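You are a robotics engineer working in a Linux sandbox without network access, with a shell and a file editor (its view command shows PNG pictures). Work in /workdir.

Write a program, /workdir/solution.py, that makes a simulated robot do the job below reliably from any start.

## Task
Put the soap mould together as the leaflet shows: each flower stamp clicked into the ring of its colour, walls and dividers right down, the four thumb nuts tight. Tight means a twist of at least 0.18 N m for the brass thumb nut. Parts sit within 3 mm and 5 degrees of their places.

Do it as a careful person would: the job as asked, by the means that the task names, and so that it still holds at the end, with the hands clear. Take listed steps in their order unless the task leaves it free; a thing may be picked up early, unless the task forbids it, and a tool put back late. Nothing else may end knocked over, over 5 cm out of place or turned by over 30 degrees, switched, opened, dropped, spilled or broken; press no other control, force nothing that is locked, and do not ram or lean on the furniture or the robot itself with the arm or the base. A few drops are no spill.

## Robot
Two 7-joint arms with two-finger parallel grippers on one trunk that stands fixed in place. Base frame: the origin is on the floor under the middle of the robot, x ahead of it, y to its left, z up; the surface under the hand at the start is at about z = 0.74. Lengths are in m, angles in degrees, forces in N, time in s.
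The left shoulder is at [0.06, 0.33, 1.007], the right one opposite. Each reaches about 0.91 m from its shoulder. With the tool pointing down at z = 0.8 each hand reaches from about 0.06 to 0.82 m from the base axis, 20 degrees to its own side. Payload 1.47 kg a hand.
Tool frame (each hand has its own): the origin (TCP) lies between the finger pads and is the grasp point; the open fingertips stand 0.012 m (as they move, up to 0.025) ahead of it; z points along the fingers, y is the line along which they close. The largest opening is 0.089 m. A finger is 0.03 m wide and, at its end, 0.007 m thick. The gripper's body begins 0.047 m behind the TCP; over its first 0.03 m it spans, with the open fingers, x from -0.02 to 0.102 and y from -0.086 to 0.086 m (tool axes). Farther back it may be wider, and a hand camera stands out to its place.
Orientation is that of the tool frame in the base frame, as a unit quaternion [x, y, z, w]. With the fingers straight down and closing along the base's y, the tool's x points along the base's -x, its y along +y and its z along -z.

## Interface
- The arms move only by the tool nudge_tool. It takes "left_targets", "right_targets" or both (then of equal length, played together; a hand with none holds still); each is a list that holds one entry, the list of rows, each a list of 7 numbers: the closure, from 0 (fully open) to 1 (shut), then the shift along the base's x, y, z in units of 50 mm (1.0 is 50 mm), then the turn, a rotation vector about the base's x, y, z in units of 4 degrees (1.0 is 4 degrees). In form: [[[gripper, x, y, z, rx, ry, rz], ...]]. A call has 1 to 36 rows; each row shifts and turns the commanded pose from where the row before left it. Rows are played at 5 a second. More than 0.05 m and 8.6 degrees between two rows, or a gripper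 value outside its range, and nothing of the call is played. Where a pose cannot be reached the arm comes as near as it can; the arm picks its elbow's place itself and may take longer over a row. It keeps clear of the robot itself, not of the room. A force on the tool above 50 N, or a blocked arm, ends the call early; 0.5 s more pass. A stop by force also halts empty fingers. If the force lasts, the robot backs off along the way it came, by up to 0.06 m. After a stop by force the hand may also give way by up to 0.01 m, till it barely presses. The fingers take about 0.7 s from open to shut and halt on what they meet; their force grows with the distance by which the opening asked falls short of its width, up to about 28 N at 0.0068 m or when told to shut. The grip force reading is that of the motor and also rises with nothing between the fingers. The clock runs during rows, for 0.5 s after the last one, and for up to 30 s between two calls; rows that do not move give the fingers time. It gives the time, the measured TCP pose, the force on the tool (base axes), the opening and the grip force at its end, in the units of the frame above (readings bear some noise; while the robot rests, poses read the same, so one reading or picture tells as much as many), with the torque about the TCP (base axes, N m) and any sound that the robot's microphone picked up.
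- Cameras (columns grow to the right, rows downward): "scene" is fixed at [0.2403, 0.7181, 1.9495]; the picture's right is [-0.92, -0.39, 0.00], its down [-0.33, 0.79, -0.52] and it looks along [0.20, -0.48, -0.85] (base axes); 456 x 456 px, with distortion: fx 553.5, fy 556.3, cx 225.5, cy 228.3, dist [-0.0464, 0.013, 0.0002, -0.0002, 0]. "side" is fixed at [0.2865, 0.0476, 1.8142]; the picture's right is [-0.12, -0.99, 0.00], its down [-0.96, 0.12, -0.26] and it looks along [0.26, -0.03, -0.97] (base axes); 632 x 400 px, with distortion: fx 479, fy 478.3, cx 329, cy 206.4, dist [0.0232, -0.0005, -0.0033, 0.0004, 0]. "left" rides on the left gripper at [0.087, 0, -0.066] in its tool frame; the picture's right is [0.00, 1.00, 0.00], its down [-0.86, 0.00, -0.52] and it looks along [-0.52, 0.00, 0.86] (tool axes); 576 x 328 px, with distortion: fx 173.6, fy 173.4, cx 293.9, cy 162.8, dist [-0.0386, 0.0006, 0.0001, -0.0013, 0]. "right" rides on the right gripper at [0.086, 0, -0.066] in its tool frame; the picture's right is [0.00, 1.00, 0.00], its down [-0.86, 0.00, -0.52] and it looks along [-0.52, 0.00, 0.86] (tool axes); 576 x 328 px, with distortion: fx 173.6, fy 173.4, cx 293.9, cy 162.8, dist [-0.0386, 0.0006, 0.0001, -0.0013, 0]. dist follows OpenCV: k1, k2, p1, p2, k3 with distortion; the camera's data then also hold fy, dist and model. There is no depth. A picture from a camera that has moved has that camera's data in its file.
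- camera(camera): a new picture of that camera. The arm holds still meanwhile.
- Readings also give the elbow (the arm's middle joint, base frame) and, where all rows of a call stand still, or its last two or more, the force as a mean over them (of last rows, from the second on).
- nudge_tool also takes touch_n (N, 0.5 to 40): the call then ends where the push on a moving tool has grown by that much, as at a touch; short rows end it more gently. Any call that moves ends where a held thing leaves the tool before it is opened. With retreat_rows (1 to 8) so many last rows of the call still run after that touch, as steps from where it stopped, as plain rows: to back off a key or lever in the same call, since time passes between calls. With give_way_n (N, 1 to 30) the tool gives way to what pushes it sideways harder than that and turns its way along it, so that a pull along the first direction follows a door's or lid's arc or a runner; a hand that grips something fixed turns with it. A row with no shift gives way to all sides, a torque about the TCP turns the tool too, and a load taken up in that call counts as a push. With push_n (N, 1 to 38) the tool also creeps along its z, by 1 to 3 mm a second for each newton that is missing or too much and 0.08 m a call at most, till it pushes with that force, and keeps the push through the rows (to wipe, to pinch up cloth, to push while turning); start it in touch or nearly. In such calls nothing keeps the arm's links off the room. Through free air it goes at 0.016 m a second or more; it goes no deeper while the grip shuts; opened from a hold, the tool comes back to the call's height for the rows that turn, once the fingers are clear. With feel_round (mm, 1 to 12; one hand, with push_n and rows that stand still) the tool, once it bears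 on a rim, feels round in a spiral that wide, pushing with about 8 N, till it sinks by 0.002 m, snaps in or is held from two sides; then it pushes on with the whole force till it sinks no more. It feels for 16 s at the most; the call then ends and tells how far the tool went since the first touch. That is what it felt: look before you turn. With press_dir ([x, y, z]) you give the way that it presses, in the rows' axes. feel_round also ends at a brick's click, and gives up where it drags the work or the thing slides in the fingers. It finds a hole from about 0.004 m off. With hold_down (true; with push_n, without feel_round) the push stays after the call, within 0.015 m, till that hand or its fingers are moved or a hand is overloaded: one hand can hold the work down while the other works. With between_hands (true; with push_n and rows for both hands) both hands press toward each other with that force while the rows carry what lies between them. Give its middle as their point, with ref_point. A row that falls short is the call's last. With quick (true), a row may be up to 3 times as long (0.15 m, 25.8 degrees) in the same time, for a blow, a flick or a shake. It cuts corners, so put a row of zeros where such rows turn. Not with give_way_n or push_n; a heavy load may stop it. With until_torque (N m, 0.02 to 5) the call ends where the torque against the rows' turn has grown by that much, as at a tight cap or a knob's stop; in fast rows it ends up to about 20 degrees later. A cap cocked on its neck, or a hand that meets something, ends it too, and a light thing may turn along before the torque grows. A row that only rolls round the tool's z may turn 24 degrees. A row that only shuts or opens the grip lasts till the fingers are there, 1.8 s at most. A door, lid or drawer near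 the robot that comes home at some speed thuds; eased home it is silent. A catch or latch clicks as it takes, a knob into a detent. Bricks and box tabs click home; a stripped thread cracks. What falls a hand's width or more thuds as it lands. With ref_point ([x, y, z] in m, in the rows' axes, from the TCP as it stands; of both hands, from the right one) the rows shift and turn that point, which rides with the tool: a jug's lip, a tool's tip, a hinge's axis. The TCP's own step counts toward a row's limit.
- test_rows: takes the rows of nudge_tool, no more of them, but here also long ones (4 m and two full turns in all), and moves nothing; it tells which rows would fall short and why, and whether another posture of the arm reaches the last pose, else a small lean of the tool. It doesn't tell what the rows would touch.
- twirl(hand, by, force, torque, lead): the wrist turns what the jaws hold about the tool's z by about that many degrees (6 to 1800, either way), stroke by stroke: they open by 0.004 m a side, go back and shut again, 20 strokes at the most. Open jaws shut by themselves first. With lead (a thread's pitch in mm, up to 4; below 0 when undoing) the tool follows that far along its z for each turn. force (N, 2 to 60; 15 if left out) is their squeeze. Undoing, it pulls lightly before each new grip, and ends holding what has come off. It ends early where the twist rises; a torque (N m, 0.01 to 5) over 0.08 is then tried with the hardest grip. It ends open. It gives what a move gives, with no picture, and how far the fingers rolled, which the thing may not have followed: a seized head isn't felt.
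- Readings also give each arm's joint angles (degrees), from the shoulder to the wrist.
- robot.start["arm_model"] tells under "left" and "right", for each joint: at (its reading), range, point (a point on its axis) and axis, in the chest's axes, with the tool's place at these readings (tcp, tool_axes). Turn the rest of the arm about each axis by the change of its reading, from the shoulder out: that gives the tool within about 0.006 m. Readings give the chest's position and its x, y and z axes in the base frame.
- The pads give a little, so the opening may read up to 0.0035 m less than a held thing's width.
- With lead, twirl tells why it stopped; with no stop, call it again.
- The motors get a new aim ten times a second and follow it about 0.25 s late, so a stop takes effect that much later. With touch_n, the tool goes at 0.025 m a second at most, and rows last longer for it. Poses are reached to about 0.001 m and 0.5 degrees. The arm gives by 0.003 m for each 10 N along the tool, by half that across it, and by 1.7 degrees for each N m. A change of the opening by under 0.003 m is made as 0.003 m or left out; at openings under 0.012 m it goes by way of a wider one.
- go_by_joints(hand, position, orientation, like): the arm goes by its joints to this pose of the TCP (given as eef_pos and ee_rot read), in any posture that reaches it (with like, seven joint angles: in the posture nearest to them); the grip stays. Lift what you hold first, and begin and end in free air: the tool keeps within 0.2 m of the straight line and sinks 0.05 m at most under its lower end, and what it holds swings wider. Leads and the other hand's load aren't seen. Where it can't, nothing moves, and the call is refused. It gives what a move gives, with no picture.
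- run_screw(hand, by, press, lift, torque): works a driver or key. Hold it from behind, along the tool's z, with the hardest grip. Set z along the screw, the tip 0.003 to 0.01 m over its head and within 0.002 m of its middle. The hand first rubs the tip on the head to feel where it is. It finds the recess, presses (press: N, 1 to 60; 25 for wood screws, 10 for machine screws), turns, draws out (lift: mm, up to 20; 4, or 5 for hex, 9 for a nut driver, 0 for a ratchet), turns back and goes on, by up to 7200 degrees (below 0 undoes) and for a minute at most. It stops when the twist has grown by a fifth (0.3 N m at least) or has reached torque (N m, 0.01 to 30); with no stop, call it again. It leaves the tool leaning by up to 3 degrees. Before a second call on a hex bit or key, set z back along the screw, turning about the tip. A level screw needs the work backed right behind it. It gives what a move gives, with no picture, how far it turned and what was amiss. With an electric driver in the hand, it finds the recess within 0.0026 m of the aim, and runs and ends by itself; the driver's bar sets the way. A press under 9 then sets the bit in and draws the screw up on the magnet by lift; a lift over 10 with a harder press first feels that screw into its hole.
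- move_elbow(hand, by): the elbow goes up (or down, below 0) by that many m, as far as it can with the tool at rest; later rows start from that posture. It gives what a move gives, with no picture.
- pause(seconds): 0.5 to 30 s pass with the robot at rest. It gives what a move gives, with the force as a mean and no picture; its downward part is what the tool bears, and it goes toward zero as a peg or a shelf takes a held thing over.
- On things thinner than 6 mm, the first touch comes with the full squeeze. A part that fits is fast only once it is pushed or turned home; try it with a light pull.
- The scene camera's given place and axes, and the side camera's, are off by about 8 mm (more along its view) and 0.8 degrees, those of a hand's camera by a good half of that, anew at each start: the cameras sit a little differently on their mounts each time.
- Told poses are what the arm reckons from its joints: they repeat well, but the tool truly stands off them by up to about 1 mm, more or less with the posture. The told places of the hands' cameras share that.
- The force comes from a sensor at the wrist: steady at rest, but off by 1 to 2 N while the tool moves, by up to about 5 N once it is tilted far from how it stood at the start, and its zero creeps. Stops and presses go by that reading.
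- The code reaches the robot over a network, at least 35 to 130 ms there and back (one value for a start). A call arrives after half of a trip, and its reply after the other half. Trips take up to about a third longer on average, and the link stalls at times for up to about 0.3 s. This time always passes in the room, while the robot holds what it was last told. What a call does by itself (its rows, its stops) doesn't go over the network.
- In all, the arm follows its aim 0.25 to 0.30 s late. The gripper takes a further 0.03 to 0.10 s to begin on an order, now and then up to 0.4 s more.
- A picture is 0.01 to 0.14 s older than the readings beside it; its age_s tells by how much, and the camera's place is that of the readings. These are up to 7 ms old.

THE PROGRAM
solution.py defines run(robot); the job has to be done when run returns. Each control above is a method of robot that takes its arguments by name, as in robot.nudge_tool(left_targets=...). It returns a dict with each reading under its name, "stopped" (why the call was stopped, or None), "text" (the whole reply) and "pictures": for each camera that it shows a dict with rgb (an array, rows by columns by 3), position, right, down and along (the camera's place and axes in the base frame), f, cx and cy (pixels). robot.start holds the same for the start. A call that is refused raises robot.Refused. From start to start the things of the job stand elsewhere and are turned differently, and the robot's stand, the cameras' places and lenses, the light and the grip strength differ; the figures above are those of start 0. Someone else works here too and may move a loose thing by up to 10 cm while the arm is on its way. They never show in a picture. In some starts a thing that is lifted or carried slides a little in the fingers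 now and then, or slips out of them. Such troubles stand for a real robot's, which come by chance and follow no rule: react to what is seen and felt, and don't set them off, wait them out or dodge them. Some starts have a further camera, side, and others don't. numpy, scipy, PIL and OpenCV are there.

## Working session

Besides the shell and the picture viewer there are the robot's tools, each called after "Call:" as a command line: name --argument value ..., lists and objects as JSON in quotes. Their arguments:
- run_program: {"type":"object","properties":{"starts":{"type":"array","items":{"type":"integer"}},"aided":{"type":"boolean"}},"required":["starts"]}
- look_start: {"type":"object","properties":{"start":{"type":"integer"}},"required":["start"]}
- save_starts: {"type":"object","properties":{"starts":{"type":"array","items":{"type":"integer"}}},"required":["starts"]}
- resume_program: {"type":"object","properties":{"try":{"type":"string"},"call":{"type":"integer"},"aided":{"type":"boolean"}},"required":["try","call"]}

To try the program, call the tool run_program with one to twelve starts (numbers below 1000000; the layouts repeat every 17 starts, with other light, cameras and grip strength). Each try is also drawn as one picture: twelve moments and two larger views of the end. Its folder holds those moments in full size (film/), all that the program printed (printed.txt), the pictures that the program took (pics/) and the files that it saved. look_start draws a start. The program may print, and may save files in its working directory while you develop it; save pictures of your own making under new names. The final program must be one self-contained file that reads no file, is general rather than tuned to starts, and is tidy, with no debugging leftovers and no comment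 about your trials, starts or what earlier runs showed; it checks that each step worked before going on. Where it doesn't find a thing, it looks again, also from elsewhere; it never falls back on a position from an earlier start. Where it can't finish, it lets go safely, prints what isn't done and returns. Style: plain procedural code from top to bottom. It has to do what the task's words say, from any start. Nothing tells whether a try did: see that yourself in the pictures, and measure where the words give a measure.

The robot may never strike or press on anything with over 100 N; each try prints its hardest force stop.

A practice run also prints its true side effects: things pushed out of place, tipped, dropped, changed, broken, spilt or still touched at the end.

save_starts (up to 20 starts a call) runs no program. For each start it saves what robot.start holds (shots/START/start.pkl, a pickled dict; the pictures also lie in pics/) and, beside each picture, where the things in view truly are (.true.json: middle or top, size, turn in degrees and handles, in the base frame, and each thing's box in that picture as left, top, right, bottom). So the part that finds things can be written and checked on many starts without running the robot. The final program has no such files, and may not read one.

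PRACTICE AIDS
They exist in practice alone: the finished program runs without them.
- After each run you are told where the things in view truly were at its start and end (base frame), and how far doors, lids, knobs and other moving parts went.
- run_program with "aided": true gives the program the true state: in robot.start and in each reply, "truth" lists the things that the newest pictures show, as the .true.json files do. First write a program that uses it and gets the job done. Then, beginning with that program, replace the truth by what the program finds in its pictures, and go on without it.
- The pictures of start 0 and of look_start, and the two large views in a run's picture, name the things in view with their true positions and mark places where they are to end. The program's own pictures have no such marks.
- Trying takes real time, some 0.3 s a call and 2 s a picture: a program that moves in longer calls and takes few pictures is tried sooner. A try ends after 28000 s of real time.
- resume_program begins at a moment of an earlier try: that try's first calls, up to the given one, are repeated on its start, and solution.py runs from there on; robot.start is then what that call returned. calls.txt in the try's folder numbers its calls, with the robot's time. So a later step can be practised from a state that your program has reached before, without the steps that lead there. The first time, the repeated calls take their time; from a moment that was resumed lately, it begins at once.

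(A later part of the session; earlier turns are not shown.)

View /workdir/dev/m_side0.png

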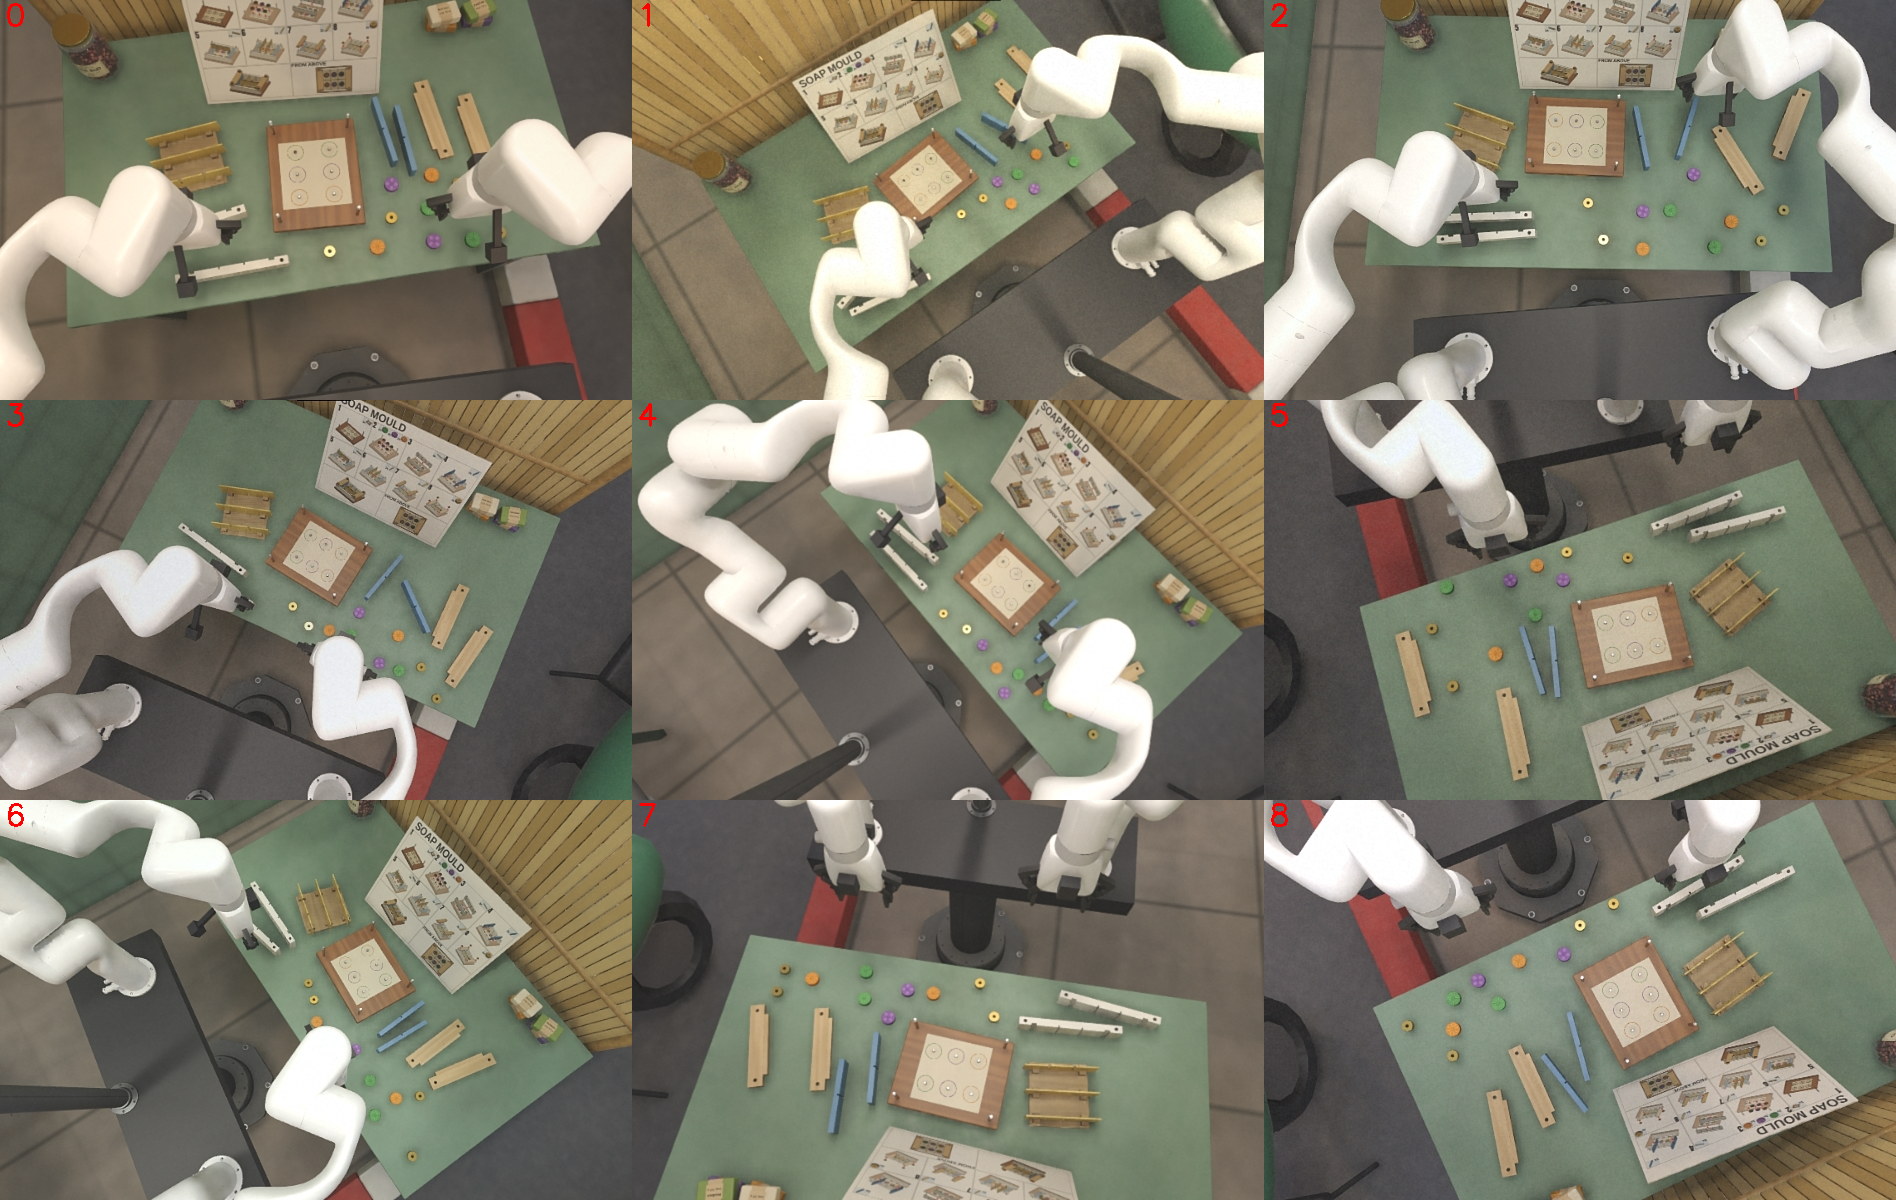

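View /workdir/dev/m_side1.png

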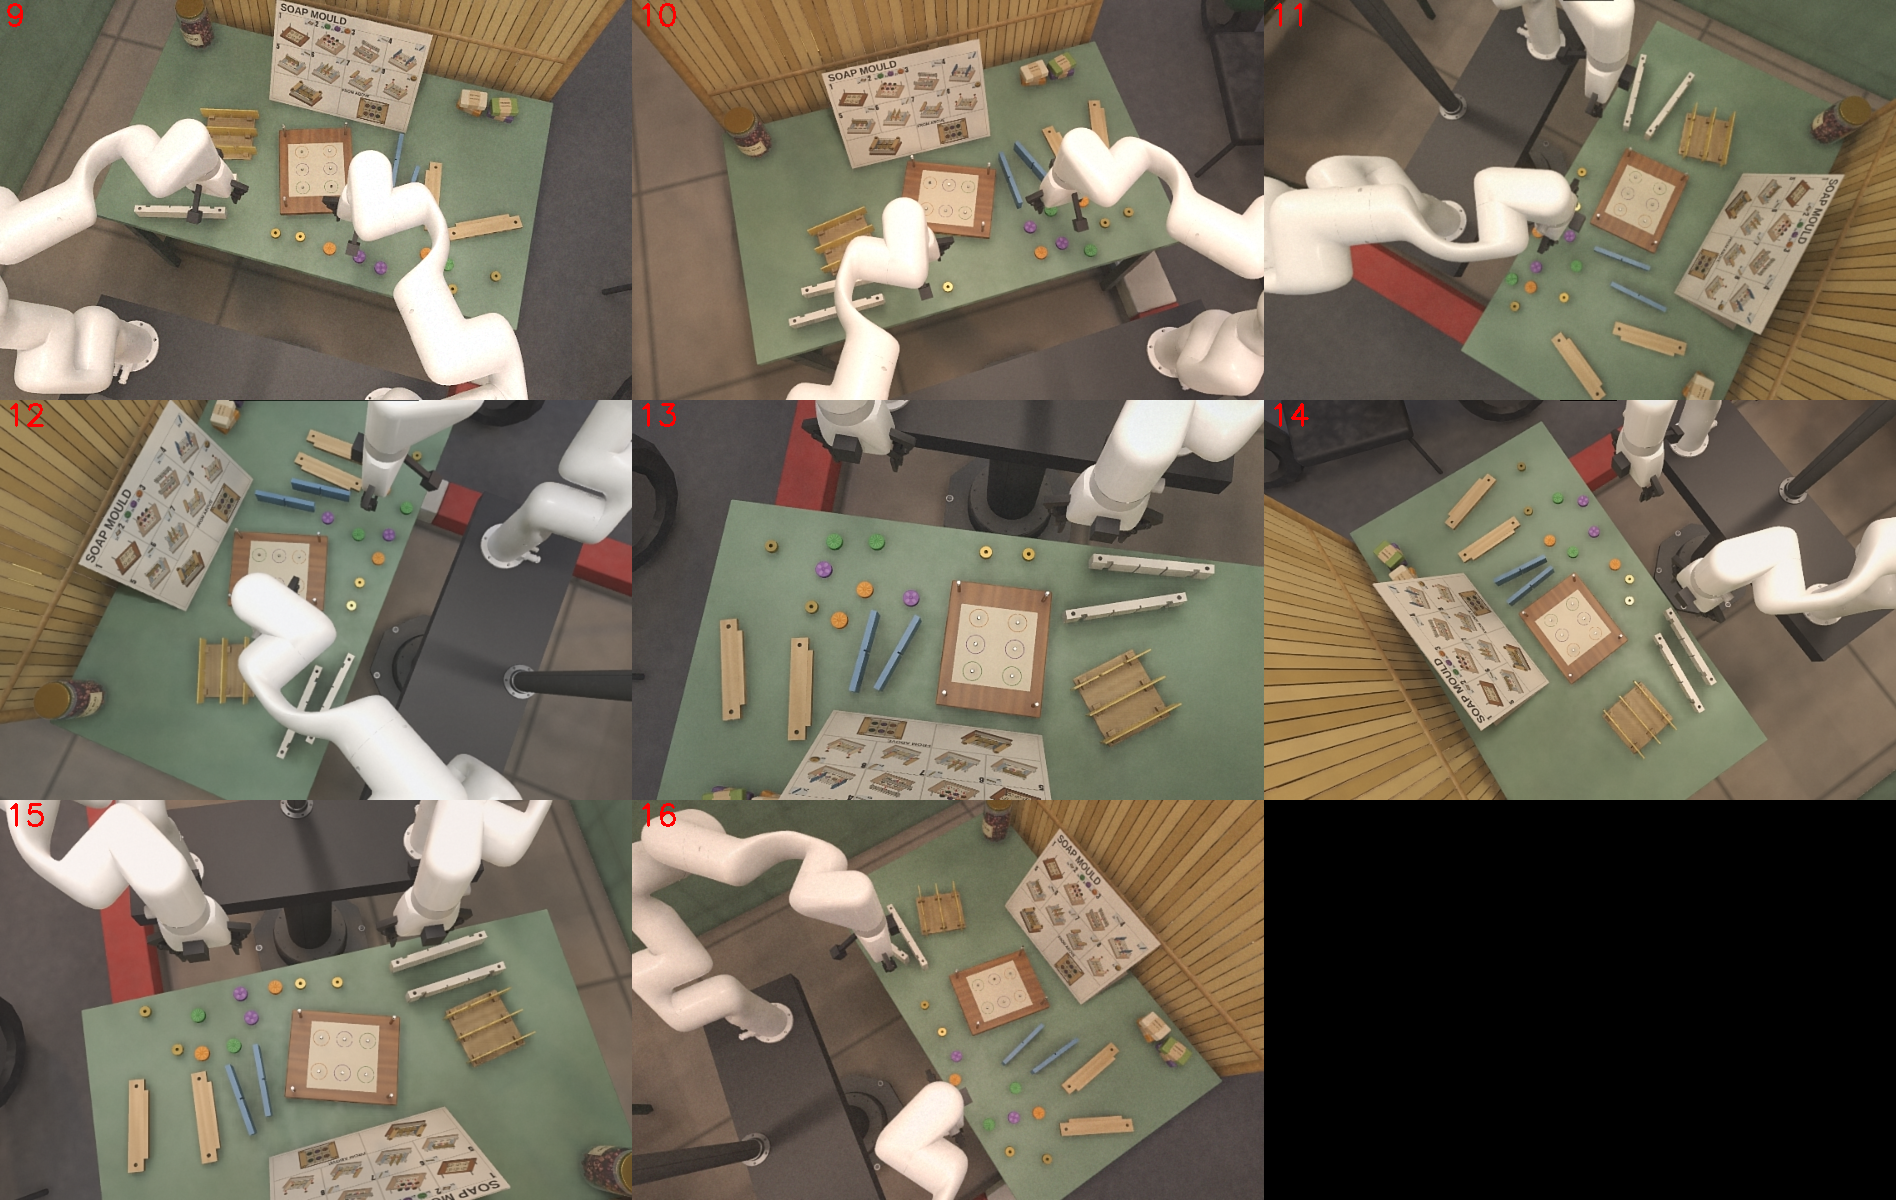

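```bash
cd /workdir && cat > dev/cam.py <<'E'
import json, cv2, numpy as np
def load(path):
    p=json.load(open(path.replace('.png','.json')))
    p={k:(np.array(v) if isinstance(v,list) else v) for k,v in p.items()}
    p['rgb']=cv2.imread(path)[:,:,::-1].copy()
    return p
def K(p): return np.array([[p['f'],0,p['cx']],[0,p['fy'],p['cy']],[0,0,1.]])
def Rm(p): return np.array([p['right'],p['down'],p['along']])
def ray(p,uv):
    uv=np.asarray(uv,float).reshape(-1,1,2)
    n=cv2.undistortPointsIter(uv,K(p),np.array(p['dist'],float),None,None,(3,50,1e-9)).reshape(-1,2)
    return np.c_[n,np.ones(len(n))]@Rm(p)
def hit(p,uv,z):
    d=ray(p,uv); return p['position']+d*((z-p['position'][2])/d[:,2])[:,None]
def proj(p,X):
    c=(np.asarray(X,float).reshape(-1,3)-p['position'])@Rm(p).T
    x,y=c[:,0]/c[:,2],c[:,1]/c[:,2]; k1,k2,p1,p2,k3=p['dist']; r=x*x+y*y
    g=1+k1*r+k2*r*r+k3*r**3
    return np.c_[p['f']*(x*g+2*p1*x*y+p2*(r+2*x*x))+p['cx'],p['fy']*(y*g+p1*(r+2*y*y)+2*p2*x*y)+p['cy']]
E
cd dev && python3 -c "
from cam import *
p=load('../shots/0/pics/000_side.png'); q=load('../shots/0/pics/000_scene.png')
print(hit(p,[[208,103],[380,93]],0.74)); print(hit(q,[[55,258],[138,143]],0.74))
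p=load('../shots/9/pics/000_side.png')
print(hit(p,[[270,97],[408,132]],0.74)); 
print(ray(p,[[275,0],[432,35]]),p['position'])
"
cd .. && cat > solution.py <<'E'
import numpy as np, time
from scipy.spatial.transform import Rotation as Rot

def tool(yaw=0., pitch=0.):
    return Rot.from_euler('z', yaw, degrees=True)*Rot.from_euler('y', -pitch, degrees=True)*Rot.from_quat([0,1,0,0])

S={}
def move(robot, hand, pos, R=None, grip=0., step=0.04, **kw):
    r=S['r']
    p0=np.array(r[hand+'_eef_pos']); R0=Rot.from_quat(r[hand+'_ee_rot'])
    R=R0 if R is None else R
    d=np.array(pos)-p0; w=(R*R0.inv()).as_rotvec(degrees=True)
    n=int(max(1,np.ceil(np.linalg.norm(d)/step),np.ceil(np.linalg.norm(w)/8)))
    rows=[[grip,*(d/n/0.05),*(w/n/4)] for _ in range(n)]+[[grip,0,0,0,0,0,0]]
    t=time.time()
    r=robot.nudge_tool(**{hand+'_targets':[[list(map(float,x)) for x in rows]]},**kw)
    S['r']=r
    print(hand,np.round(pos,4),r[hand+'_eef_pos'],np.round((Rot.from_quat(r[hand+'_ee_rot'])*R.inv()).as_rotvec(degrees=True),2),r['stopped'],r['t'],list(r['pictures']),round(time.time()-t,2),r[hand+'_joint angles'])
    return r
def shot(robot,hand):
    t=time.time()
    r=robot.camera(camera=hand); print('cam',time.time()-t); return r

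def run(robot):
    S['r']=robot.start
    print(dir(robot))
    r=move(robot,'left',[0.6,0.3,1.0],tool())
    print(r['text'])
    r=move(robot,'right',[0.6,-0.35,1.0],tool())
    for y in (0.12,0.0,-0.08):
        for x,z in ((0.84,0.90),(0.88,0.98)):
            move(robot,'left',[x-0.03,y,z+0.03],tool(0,15))
            r=shot(robot,'left')
    print(r['text'])
E
```

```text
[[ 0.87280372  0.27592427  0.74      ]
 [ 0.84902957 -0.14794903  0.74      ]]
[[ 0.88544223  0.27885204  0.74      ]
 [ 0.86509949 -0.12939193  0.74      ]]
[[ 0.84363484  0.21129211  0.74      ]
 [ 0.83226293 -0.21499633  0.74      ]]
[[ 0.64319909  0.26767133 -0.81620911]
 [ 0.65666283 -0.02478782 -0.83753506]] [ 0.0541 -0.1758  2.1794]
```

```bash
cd /workdir && python3 - <<'E'
s=open('solution.py').read()
i=s.index("    for y in (0.12")
s=s[:i]+'''    for y in (0.18,0.06,-0.05):
        for x,z,pt in ((0.80,0.95,30),(0.84,0.88,20)):
            move(robot,'left',[x,y,z],tool(0,pt))
            r=shot(robot,'left')
    print(r['text'])
'''
open('solution.py','w').write(s)
E
```

```text
(no output)
```

Call:
run_program --starts '[0]' --aided true

```text
start 0: the program ran to its end; ended at 12 s after 14 calls; force stops 0; side effects: none; picture: runs/003_start0/film.png
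truly, at the start (base frame, m): soap mould board middle [0.649, 0.034, 0.783], turned -1.0 degrees; long side wall middle [0.445, 0.236, 0.762], turned -87.0 degrees; blue end wall middle [0.702, -0.185, 0.762], turned 5.0 degrees; wooden clamp bar middle [0.755, -0.262, 0.746], turned -82.0 degrees; long side wall middle [0.553, 0.318, 0.762], turned -78.0 degrees; blue end wall middle [0.73, -0.14, 0.762], turned 9.0 degrees; wooden clamp bar middle [0.705, -0.359, 0.746], turned -83.0 degrees; long divider with two notches middle [0.662, 0.31, 0.77], turned -81.0 degrees; cross divider with one notch middle [0.72, 0.319, 0.77], turned -81.0 degrees; cross divider with one notch middle [0.777, 0.328, 0.77], turned -81.0 degrees; orange flower stamp middle [0.461, -0.087, 0.747], turned 115.0 degrees; orange flower stamp middle [0.615, -0.238, 0.747], turned -93.0 degrees; purple flower stamp middle [0.458, -0.215, 0.747], turned -57.0 degrees; purple flower stamp middle [0.604, -0.141, 0.747], turned -11.0 degrees; green flower stamp middle [0.451, -0.303, 0.747], turned -80.0 degrees; green flower stamp middle [0.537, -0.216, 0.747], turned -100.0 degrees
truly, at the end (base frame, m): soap mould board middle [0.649, 0.034, 0.783], turned -1.0 degrees; long side wall middle [0.445, 0.236, 0.762], turned -87.0 degrees; blue end wall middle [0.702, -0.185, 0.762], turned 5.0 degrees; wooden clamp bar middle [0.755, -0.262, 0.746], turned -82.0 degrees; long side wall middle [0.553, 0.318, 0.762], turned -78.0 degrees; blue end wall middle [0.73, -0.14, 0.762], turned 9.0 degrees; wooden clamp bar middle [0.705, -0.359, 0.746], turned -83.0 degrees; long divider with two notches middle [0.662, 0.31, 0.77], turned -81.0 degrees; cross divider with one notch middle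 [0.72, 0.319, 0.77], turned -81.0 degrees; cross divider with one notch middle [0.777, 0.328, 0.77], turned -81.0 degrees; orange flower stamp middle [0.461, -0.087, 0.747], turned 115.0 degrees; orange flower stamp middle [0.615, -0.238, 0.747], turned -93.0 degrees; purple flower stamp middle [0.458, -0.215, 0.747], turned -57.0 degrees; purple flower stamp middle [0.604, -0.141, 0.747], turned -11.0 degrees; green flower stamp middle [0.451, -0.303, 0.747], turned -80.0 degrees; green flower stamp middle [0.537, -0.216, 0.747], turned -100.0 degrees
['Refused', '__class__', '__copy__', '__deepcopy__', '__delattr__', '__dict__', '__dir__', '__doc__', '__eq__', '__firstlineno__', '__format__', '__ge__', '__getattr__', '__getattribute__', '__getstate__', '__gt__', '__hash__', '__init__', '__init_subclass__', '__le__', '__lt__', '__module__', '__ne__', '__new__', '__reduce__', '__reduce_ex__', '__repr__', '__setattr__', '__sizeof__', '__static_attributes__', '__str__', '__subclasshook__', '__weakref__', '_answer', '_n', 'start']
left [0.6 0.3 1. ] [0.6004, 0.3004, 0.9996] [0.   0.11 0.  ] None 1.6 [] 0.86 [123.0, -37.6, -99.0, 93.4, -37.4, 82.0, -152.1]
t: 1.6
left_eef_pos: [0.6004, 0.3004, 0.9996]
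left_ee_rot: [0.0, 1.0, 0.0, -0.001]
left_wrist_force: [0.1, -0.2, 0.1]
left_moment: [0.05, 0.02, 0.0]
left_opening: 0.0887
left_finger_force: 0.1
left_joint angles: [123.0, -37.6, -99.0, 93.4, -37.4, 82.0, -152.1]
left_elbow: [0.2041, 0.4571, 1.2338]
right_eef_pos: [0.4644, -0.2183, 1.023]
right_ee_rot: [-0.002, 1.0, -0.004, 0.0]
right_wrist_force: [0.3, 0.2, 0.3]
right_moment: [-0.03, 0.05, -0.01]
right_opening: 0.0887
right_finger_force: 0.1
right_joint angles: [94.5, -32.9, -63.7, 117.9, -30.0, 79.9, -139.3]
right_elbow: [0.1181, -0.4658, 1.2661]
left joints allow a turn about the tool's z of: [30.0, -350.0]
chest position: [-0.0001, 0.0001, 1.0072]
chest axes: [[1.0, 0.0, 0.0], [0.0, 1.0, 0.0], [0.0, 0.0, 1.0]]
right [ 0.6  -0.35  1.  ] [0.6004, -0.3493, 1.0] [ 0.    0.   -0.23] None 3.5 [] 0.95 [117.7, -36.8, -99.4, 93.6, -36.7, 81.5, -157.5]
left [0.8  0.18 0.95] [0.8002, 0.1798, 0.9497] [-0.03  0.09  0.11] None 5.6 [] 1.07 [157.5, -55.4, -119.0, 71.4, -67.9, 55.3, -136.3]
cam 0.7409508228302002
left [0.84 0.18 0.88] [0.8405, 0.1819, 0.8801] [ 0.02 -0.39 -0.11] None 7.4 [] 0.89 [175.0, -78.3, -105.6, 32.9, -80.0, 73.4, -152.4]
cam 0.3971679210662842
left [0.8  0.06 0.95] [0.7997, 0.058, 0.9508] [ 0.17  0.09 -0.19] None 9.0 [] 0.92 [174.4, -68.5, -106.1, 53.3, -85.4, 70.0, -131.6]
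cam 0.48893141746520996
left [0.84 0.06 0.88] [0.8042, 0.0587, 0.9409] [-0.23 -8.38 -0.04] None 9.9 [] 0.51 [175.4, -78.1, -88.5, 49.3, -101.9, 78.7, -134.0]
cam 0.3612039089202881
left [ 0.8  -0.05  0.95] [0.8039, 0.0578, 0.9404] [-0.14  1.4   0.08] None 10.8 [] 0.47 [175.4, -78.0, -88.7, 49.5, -102.0, 78.6, -133.7]
cam 0.4982287883758545
left [ 0.84 -0.05  0.88] [0.8039, 0.0579, 0.9405] [-0.11 -8.6  -0.02] None 11.6 [] 0.45 [175.4, -78.0, -88.7, 49.5, -102.0, 78.6, -133.7]
cam 0.3492424488067627
taken
```

```bash
cd /workdir && ls -R runs/003_start0 | head -60; cat runs/003_start0/calls.txt; python3 - <<'E'
import cv2,glob,numpy as np
fs=sorted(glob.glob('runs/003_start0/pics/*left.png'))
print(fs)
ims=[cv2.resize(cv2.imread(f)[::-1,::-1],None,fx=1.6,fy=1.6,interpolation=cv2.INTER_CUBIC) for f in fs[1:5]]
cv2.imwrite('dev/v.png',np.vstack([np.hstack(ims[:2]),np.hstack(ims[2:4])]))
E
```

```text
runs/003_start0:
calls.txt
film
film.png
pics
printed.txt
solution.py

runs/003_start0/film:
00_0s.png
01_0s.png
02_6s.png
03_6s.png
04_6s.png
05_6s.png
06_11s.png
07_11s.png
08_11s.png
09_11s.png
10_12s.png
11_12s.png

runs/003_start0/pics:
000_left.json
000_left.png
000_right.json
000_right.png
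000_scene.json
000_scene.png
000_side.json
000_side.png
005_left.json
005_left.png
007_left.json
007_left.png
009_left.json
009_left.png
011_left.json
011_left.png
014_left.json
014_left.png
016_left.json
016_left.png
1 1.6 s nudge_tool
2 3.5 s nudge_tool
3 5.6 s nudge_tool
4 5.7 s camera
5 7.4 s nudge_tool
6 7.4 s camera
7 9.0 s nudge_tool
8 9.1 s camera
9 9.9 s nudge_tool
10 9.9 s camera
11 10.8 s nudge_tool
12 10.8 s camera
13 11.6 s nudge_tool
14 11.7 s camera
['runs/003_start0/pics/000_left.png', 'runs/003_start0/pics/005_left.png', 'runs/003_start0/pics/007_left.png', 'runs/003_start0/pics/009_left.png', 'runs/003_start0/pics/011_left.png', 'runs/003_start0/pics/014_left.png', 'runs/003_start0/pics/016_left.png']
```

View /workdir/dev/v.png

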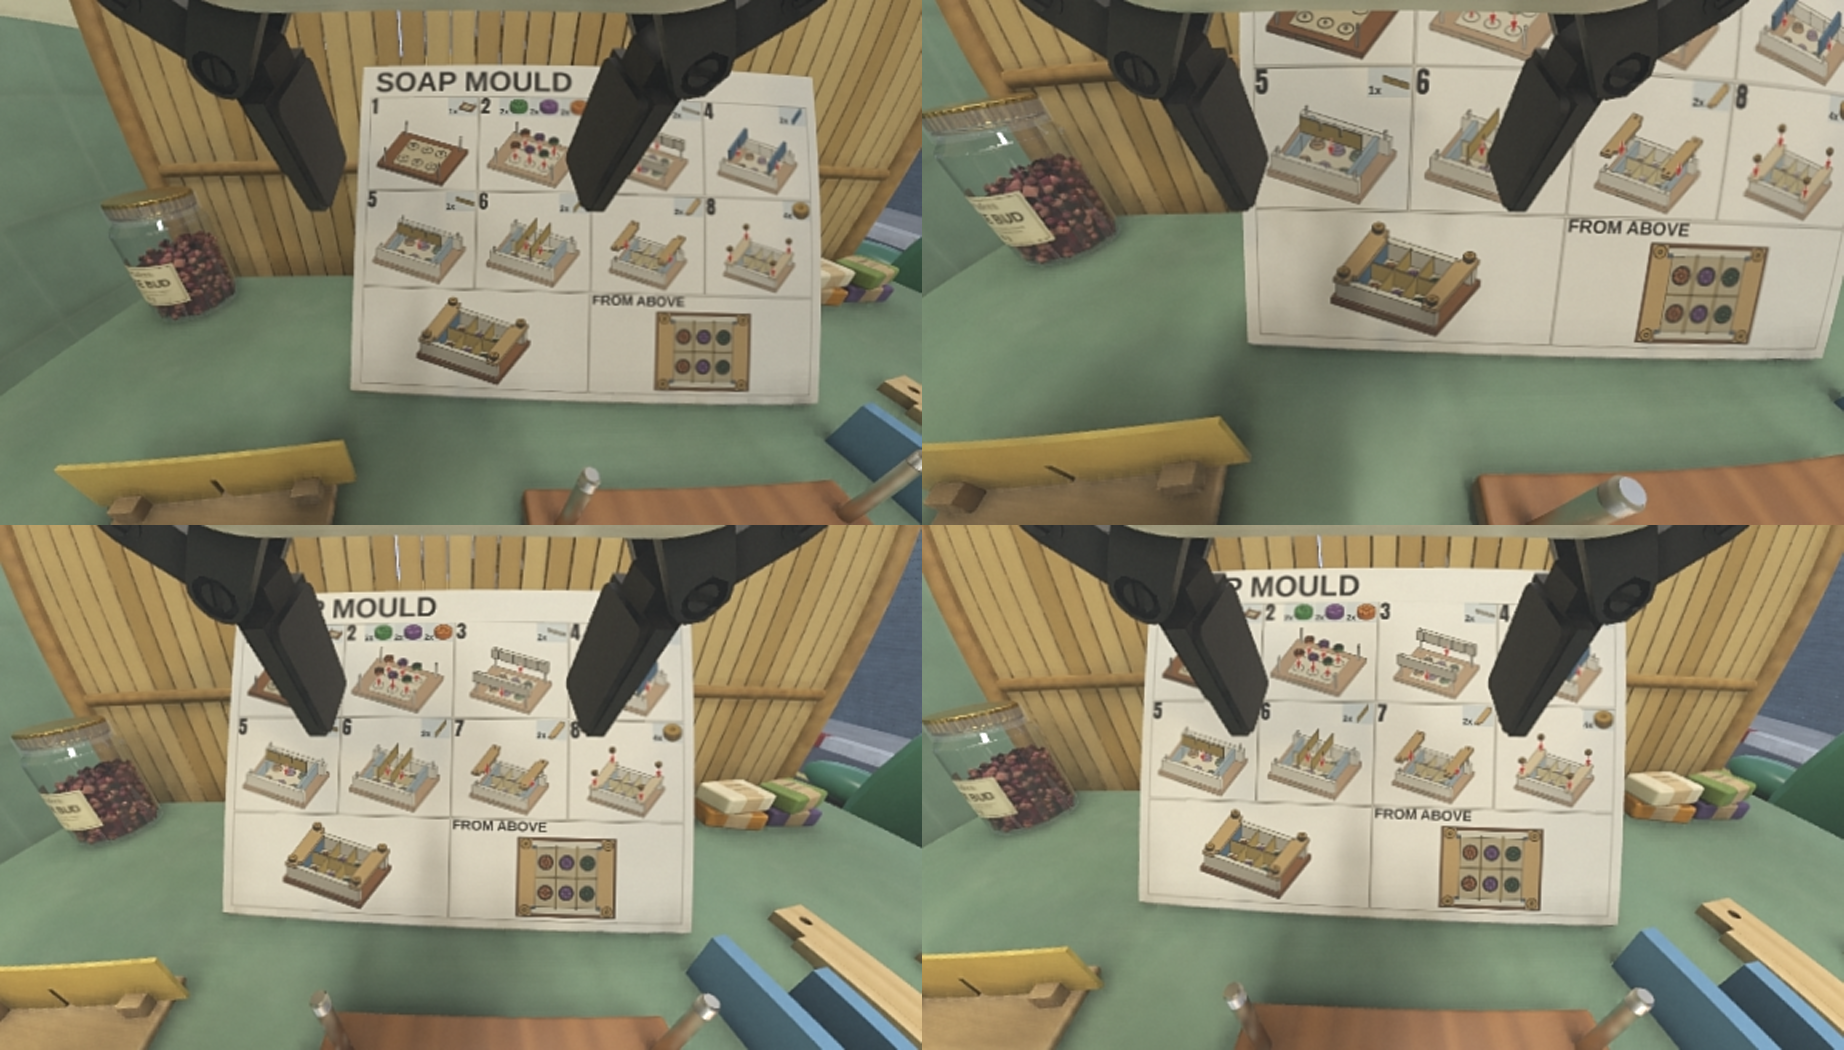

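View /workdir/runs/003_start0/film.png

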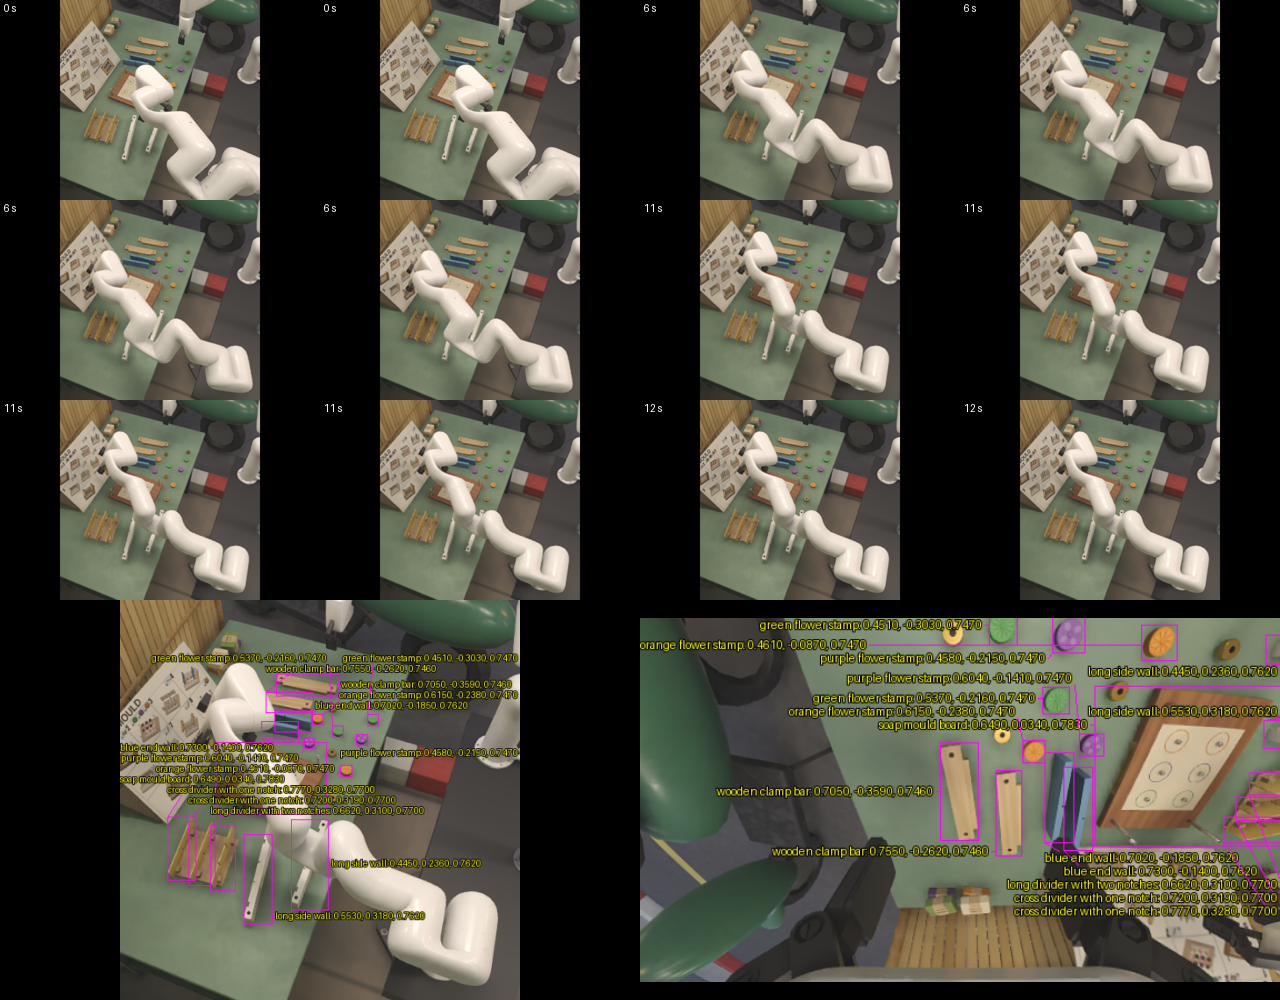

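```bash
cd /workdir && python3 - <<'E'
s=open('solution.py').read()
i=s.index("def run(robot)")
s=s[:i]+'''def run(robot):
    S['r']=robot.start
    # parts, left
    move(robot,'right',[0.5,-0.35,1.0],tool())
    for p,yaw,pt in (([0.47,0.236,0.86],0,0),([0.58,0.30,0.86],0,0),([0.55,0.30,0.83],0,0),([0.66,0.31,0.85],0,0),([0.72,0.31,0.85],0,0),([0.78,0.32,0.85],0,0),
        ([0.80,0.32,0.90],0,0),([0.80,0.30,0.93],0,35),([0.88,0.22,0.94],0,35),([0.88,0.14,0.94],0,35),([0.6,0.2,1.0],0,0),([0.62,0.034,0.87],0,0),([0.68,0.034,0.87],0,0),([0.66,0.034,0.80],0,0),([0.66,0.034,0.90],0,0),([0.5,0.35,1.0],0,0)):
        move(robot,'left',p,tool(yaw,pt))
        r=shot(robot,'left')
    for p,yaw,pt in (([0.47,-0.25,0.85],0,0),([0.47,-0.215,0.79],0,0),([0.47,-0.087,0.79],0,0),([0.46,0.02,0.79],0,0),([0.55,-0.15,0.85],0,0),([0.70,-0.17,0.85],0,0),([0.75,-0.30,0.85],0,0),([0.70,-0.30,0.85],-30,0),([0.70,-0.2,0.85],30,0),([0.70,-0.16,0.85],90,0),([0.75,-0.16,0.95],0,20),([0.86,-0.06,0.94],0,35),([0.84,0.0,0.94],10,35)):
        move(robot,'right',p,tool(yaw,pt))
        r=shot(robot,'right')
    print(r['text'])
'''
open('solution.py','w').write(s)
E
cat > dev/mont.py <<'E'
import cv2,glob,numpy as np,sys
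def mont(fs,out,cols=2,sc=1.6,flip=True,crop=None):
    ims=[]
    for f in fs:
        im=cv2.imread(f)
        if crop: im=im[crop[1]:crop[3],crop[0]:crop[2]]
        if flip: im=im[::-1,::-1]
        im=cv2.resize(im,None,fx=sc,fy=sc,interpolation=cv2.INTER_CUBIC)
        cv2.putText(im,f.split('/')[-1][:-4],(5,20),0,.6,(0,0,255),2)
        ims.append(im)
    while len(ims)%cols: ims.append(ims[0]*0)
    cv2.imwrite(out,np.vstack([np.hstack(ims[i:i+cols]) for i in range(0,len(ims),cols)]))
if __name__=='__main__':
    d,cam,a,b=sys.argv[1:5]
    fs=sorted(glob.glob(glob.glob(f'/workdir/runs/{d}*')[0]+f'/pics/*_{cam}.png'),key=lambda f:int(f.split('/')[-1].split('_')[0]))[int(a):int(b)]
    mont(fs,sys.argv[5] if len(sys.argv)>5 else '/workdir/dev/v.png',cols=int(sys.argv[6]) if len(sys.argv)>6 else 2,sc=float(sys.argv[7]) if len(sys.argv)>7 else 1.6)
E
```

```text
(no output)
```

Call:
run_program --starts '[0]' --aided true

```text
start 0: the program ran to its end; ended at 52 s after 59 calls; force stops 0; side effects: none; picture: runs/004_start0/film.png
truly, at the start (base frame, m): soap mould board middle [0.649, 0.034, 0.783], turned -1.0 degrees; long side wall middle [0.445, 0.236, 0.762], turned -87.0 degrees; blue end wall middle [0.702, -0.185, 0.762], turned 5.0 degrees; wooden clamp bar middle [0.755, -0.262, 0.746], turned -82.0 degrees; long side wall middle [0.553, 0.318, 0.762], turned -78.0 degrees; blue end wall middle [0.73, -0.14, 0.762], turned 9.0 degrees; wooden clamp bar middle [0.705, -0.359, 0.746], turned -83.0 degrees; long divider with two notches middle [0.662, 0.31, 0.77], turned -81.0 degrees; cross divider with one notch middle [0.72, 0.319, 0.77], turned -81.0 degrees; cross divider with one notch middle [0.777, 0.328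, 0.77], turned -81.0 degrees; orange flower stamp middle [0.461, -0.087, 0.747], turned 115.0 degrees; orange flower stamp middle [0.615, -0.238, 0.747], turned -93.0 degrees; purple flower stamp middle [0.458, -0.215, 0.747], turned -57.0 degrees; purple flower stamp middle [0.604, -0.141, 0.747], turned -11.0 degrees; green flower stamp middle [0.451, -0.303, 0.747], turned -80.0 degrees; green flower stamp middle [0.537, -0.216, 0.747], turned -100.0 degrees
truly, at the end (base frame, m): soap mould board middle [0.651, 0.03, 0.783], turned 1.0 degrees; long side wall middle [0.445, 0.236, 0.762], turned -87.0 degrees; blue end wall middle [0.702, -0.185, 0.762], turned 5.0 degrees; wooden clamp bar middle [0.755, -0.262, 0.746], turned -82.0 degrees; long side wall middle [0.553, 0.318, 0.762], turned -78.0 degrees; blue end wall middle [0.73, -0.14, 0.762], turned 9.0 degrees; wooden clamp bar middle [0.705, -0.359, 0.746], turned -83.0 degrees; long divider with two notches middle [0.662, 0.31, 0.77], turned -81.0 degrees; cross divider with one notch middle [0.72, 0.319, 0.77], turned -81.0 degrees; cross divider with one notch middle [0.777, 0.328, 0.77], turned -81.0 degrees; orange flower stamp middle [0.461, -0.087, 0.747], turned 115.0 degrees; orange flower stamp middle [0.615, -0.238, 0.747], turned -93.0 degrees; purple flower stamp middle [0.458, -0.215, 0.747], turned -57.0 degrees; purple flower stamp middle [0.604, -0.141, 0.747], turned -11.0 degrees; green flower stamp middle [0.451, -0.303, 0.747], turned -80.0 degrees; green flower stamp middle [0.537, -0.216, 0.747], turned -100.0 degrees
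 [169.3, -83.3, -93.5, 65.8, -82.5, 89.4, -124.8]
cam 0.36116933822631836
left [0.66  0.034 0.9  ] [0.6608, 0.0332, 0.8994] [ 0.23 -0.23 -0.23] None 27.6 [] 1.04 [173.0, -75.0, -90.0, 58.4, -77.4, 97.8, -128.0]
cam 0.40053534507751465
left [0.5  0.35 1.  ] [0.4992, 0.3508, 1.0014] [ 0.    0.11 -0.11] None 30.5 [] 1.32 [106.6, -76.4, -61.3, 112.3, -65.2, 110.1, -133.2]
cam 0.5245118141174316
right [ 0.47 -0.25  0.85] [0.47, -0.2507, 0.8502] [ 0.11 -0.23 -0.11] None 32.3 [] 0.86 [103.8, -35.5, -89.4, 134.7, -44.9, 55.2, -135.8]
cam 0.5588281154632568
right [ 0.47  -0.215  0.79 ] [0.4695, -0.2152, 0.79] [0.11 0.11 0.46] None 33.6 [] 0.59 [121.3, -37.1, -105.8, 134.2, -51.6, 47.7, -128.2]
cam 0.3676586151123047
right [ 0.47  -0.087  0.79 ] [0.4699, -0.0865, 0.79] [-0.34 -0.23  0.  ] None 35.2 [] 0.77 [147.4, -41.3, -113.0, 123.1, -51.6, 51.4, -113.8]
cam 0.3892512321472168
right [0.46 0.02 0.79] [0.4602, 0.0194, 0.7897] [ 0.23  0.11 -0.34] None 36.8 [] 0.84 [166.7, -47.6, -117.6, 110.5, -51.7, 56.0, -105.5]
cam 0.5900983810424805
right [ 0.55 -0.15  0.85] [0.5504, -0.1503, 0.8504] [-0.11  0.11  0.11] None 39.0 [] 1.23 [139.9, -42.6, -109.1, 111.0, -46.4, 62.1, -129.1]
cam 0.41156792640686035
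right [ 0.7  -0.17  0.85] [0.7, -0.1694, 0.8498] [-0.11  0.11  0.11] None 40.7 [] 0.88 [161.4, -60.2, -120.9, 68.8, -50.0, 76.5, -143.4]
cam 0.4098029136657715
right [ 0.75 -0.3   0.85] [0.7501, -0.3, 0.85] [ 0.11 -0.34 -0.23] None 42.5 [] 0.86 [157.3, -65.2, -123.2, 54.8, -50.4, 80.2, -158.7]
cam 0.5170538425445557
right [ 0.7  -0.3   0.85] [0.6997, -0.3001, 0.8503] [-0.3   0.2  -0.02] None 44.1 [] 0.75 [147.5, -54.7, -124.0, 76.8, -45.6, 72.1, -124.3]
cam 0.4220283031463623
right [ 0.7  -0.2   0.85] [0.7002, -0.1995, 0.8497] [0.08 0.14 0.27] None 46.5 [] 1.12 [155.8, -61.6, -116.3, 71.2, -53.7, 77.6, -174.2]
cam 0.4798305034637451
right [ 0.7  -0.16  0.85] [0.7004, -0.1948, 0.8509] [  0.     0.17 -52.3 ] None 47.7 [] 0.59 [152.8, -83.8, -83.7, 68.8, -86.2, 98.1, -175.4]
cam 0.5208969116210938
right [ 0.75 -0.16  0.95] [0.7498, -0.1594, 0.9495] [ 0.38  0.08 -0.17] None 49.9 [] 1.0 [153.3, -77.3, -81.2, 72.6, -94.7, 88.2, -133.2]
cam 0.5098576545715332
right [ 0.86 -0.06  0.94] [0.8328, -0.0862, 0.9419] [0.18 3.31 0.18] None 51.5 [] 0.74 [175.0, -79.5, -88.1, 45.7, -104.7, 74.7, -137.5]
cam 0.4386172294616699
right [0.84 0.   0.94] [0.8324, -0.0826, 0.9418] [-0.12  3.21 -9.35] None 52.4 [] 0.46 [175.3, -79.5, -88.1, 45.4, -104.6, 74.5, -137.9]
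cam 0.3720269203186035
taken
```

```bash
cd /workdir && grep -v ^cam runs/004_start0/printed.txt | head -17 | cut -c1-200; python3 dev/mont.py 004 left 1 7 dev/v.png; python3 dev/mont.py 004 left 7 13 dev/v2.png
```

```text
right [ 0.5  -0.35  1.  ] [0.4998, -0.3501, 0.9999] [ 0.    0.23 -0.23] None 1.8 [] 0.89 [87.7, -39.3, -72.2, 116.2, -37.6, 80.5, -152.2]
left [0.47  0.236 0.86 ] [0.4696, 0.2358, 0.8601] [0.   0.11 0.  ] None 3.3 [] 0.85 [105.3, -34.2, -88.2, 133.5, -42.6, 56.3, -135.5]
left [0.58 0.3  0.86] [0.5804, 0.2999, 0.859] [ 0.11 -0.11  0.  ] None 5.0 [] 0.82 [121.7, -42.6, -107.1, 111.0, -46.6, 63.2, -145.7]
left [0.55 0.3  0.83] [0.5495, 0.2996, 0.8312] [ 0.11 -0.23  0.  ] None 6.2 [] 0.66 [117.3, -41.7, -106.3, 119.4, -49.1, 57.9, -142.9]
left [0.66 0.31 0.85] [0.6602, 0.3111, 0.8501] [-0.11  0.34  0.  ] None 7.7 [] 0.69 [136.9, -52.0, -116.7, 89.5, -48.5, 69.8, -150.8]
left [0.72 0.31 0.85] [0.7201, 0.3091, 0.8492] [-0.11 -0.23 -0.11] None 8.9 [] 0.59 [148.6, -60.3, -120.5, 69.2, -50.4, 76.1, -155.4]
left [0.78 0.32 0.85] [0.7771, 0.3202, 0.8508] [0.11 0.11 0.23] None 10.4 [] 0.78 [172.2, -76.1, -127.1, 21.7, -50.9, 90.5, -170.5]
left [0.8  0.32 0.9 ] [0.7774, 0.3202, 0.8502] [0.11 0.11 0.23] None 11.3 [] 0.39 [172.2, -76.1, -127.5, 21.7, -50.5, 90.3, -170.5]
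left [0.8  0.3  0.93] [0.8001, 0.3004, 0.9301] [0.11 0.2  0.03] None 13.2 [] 0.92 [136.5, -61.5, -107.6, 83.3, -82.1, 49.9, -137.5]
left [0.88 0.22 0.94] [0.8791, 0.2182, 0.9392] [-0.22 -0.28 -0.07] None 15.4 [] 1.01 [164.9, -72.2, -110.7, 46.0, -81.0, 57.3, -147.2]
left [0.88 0.14 0.94] [0.879, 0.1569, 0.9408] [-0.04 -0.17 -0.25] None 17.6 [] 1.15 [175.3, -81.7, -87.3, 34.5, -105.5, 68.0, -147.9]
left [0.6 0.2 1. ] [0.5996, 0.2007, 0.9998] [ 0.34 -0.23  0.23] None 20.1 [] 1.24 [140.5, -72.7, -70.7, 86.4, -73.2, 109.5, -127.1]
left [0.62  0.034 0.87 ] [0.6211, 0.0345, 0.8704] [-0.23  0.23 -0.23] None 22.9 [] 1.32 [164.2, -80.0, -85.0, 75.3, -81.2, 97.2, -119.7]
left [0.68  0.034 0.87 ] [0.6775, 0.0348, 0.8696] [ 0.    0.11 -0.23] None 24.2 [] 0.67 [175.4, -78.3, -90.8, 53.7, -80.0, 96.3, -130.7]
left [0.66  0.034 0.8  ] [0.6604, 0.0337, 0.7997] [-0.23 -0.23  0.34] None 25.4 [] 0.65 [169.3, -83.3, -93.5, 65.8, -82.5, 89.4, -124.8]
left [0.66  0.034 0.9  ] [0.6608, 0.0332, 0.8994] [ 0.23 -0.23 -0.23] None 27.6 [] 1.04 [173.0, -75.0, -90.0, 58.4, -77.4, 97.8, -128.0]
left [0.5  0.35 1.  ] [0.4992, 0.3508, 1.0014] [ 0.    0.11 -0.11] None 30.5 [] 1.32 [106.6, -76.4, -61.3, 112.3, -65.2, 110.1, -133.2]
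```

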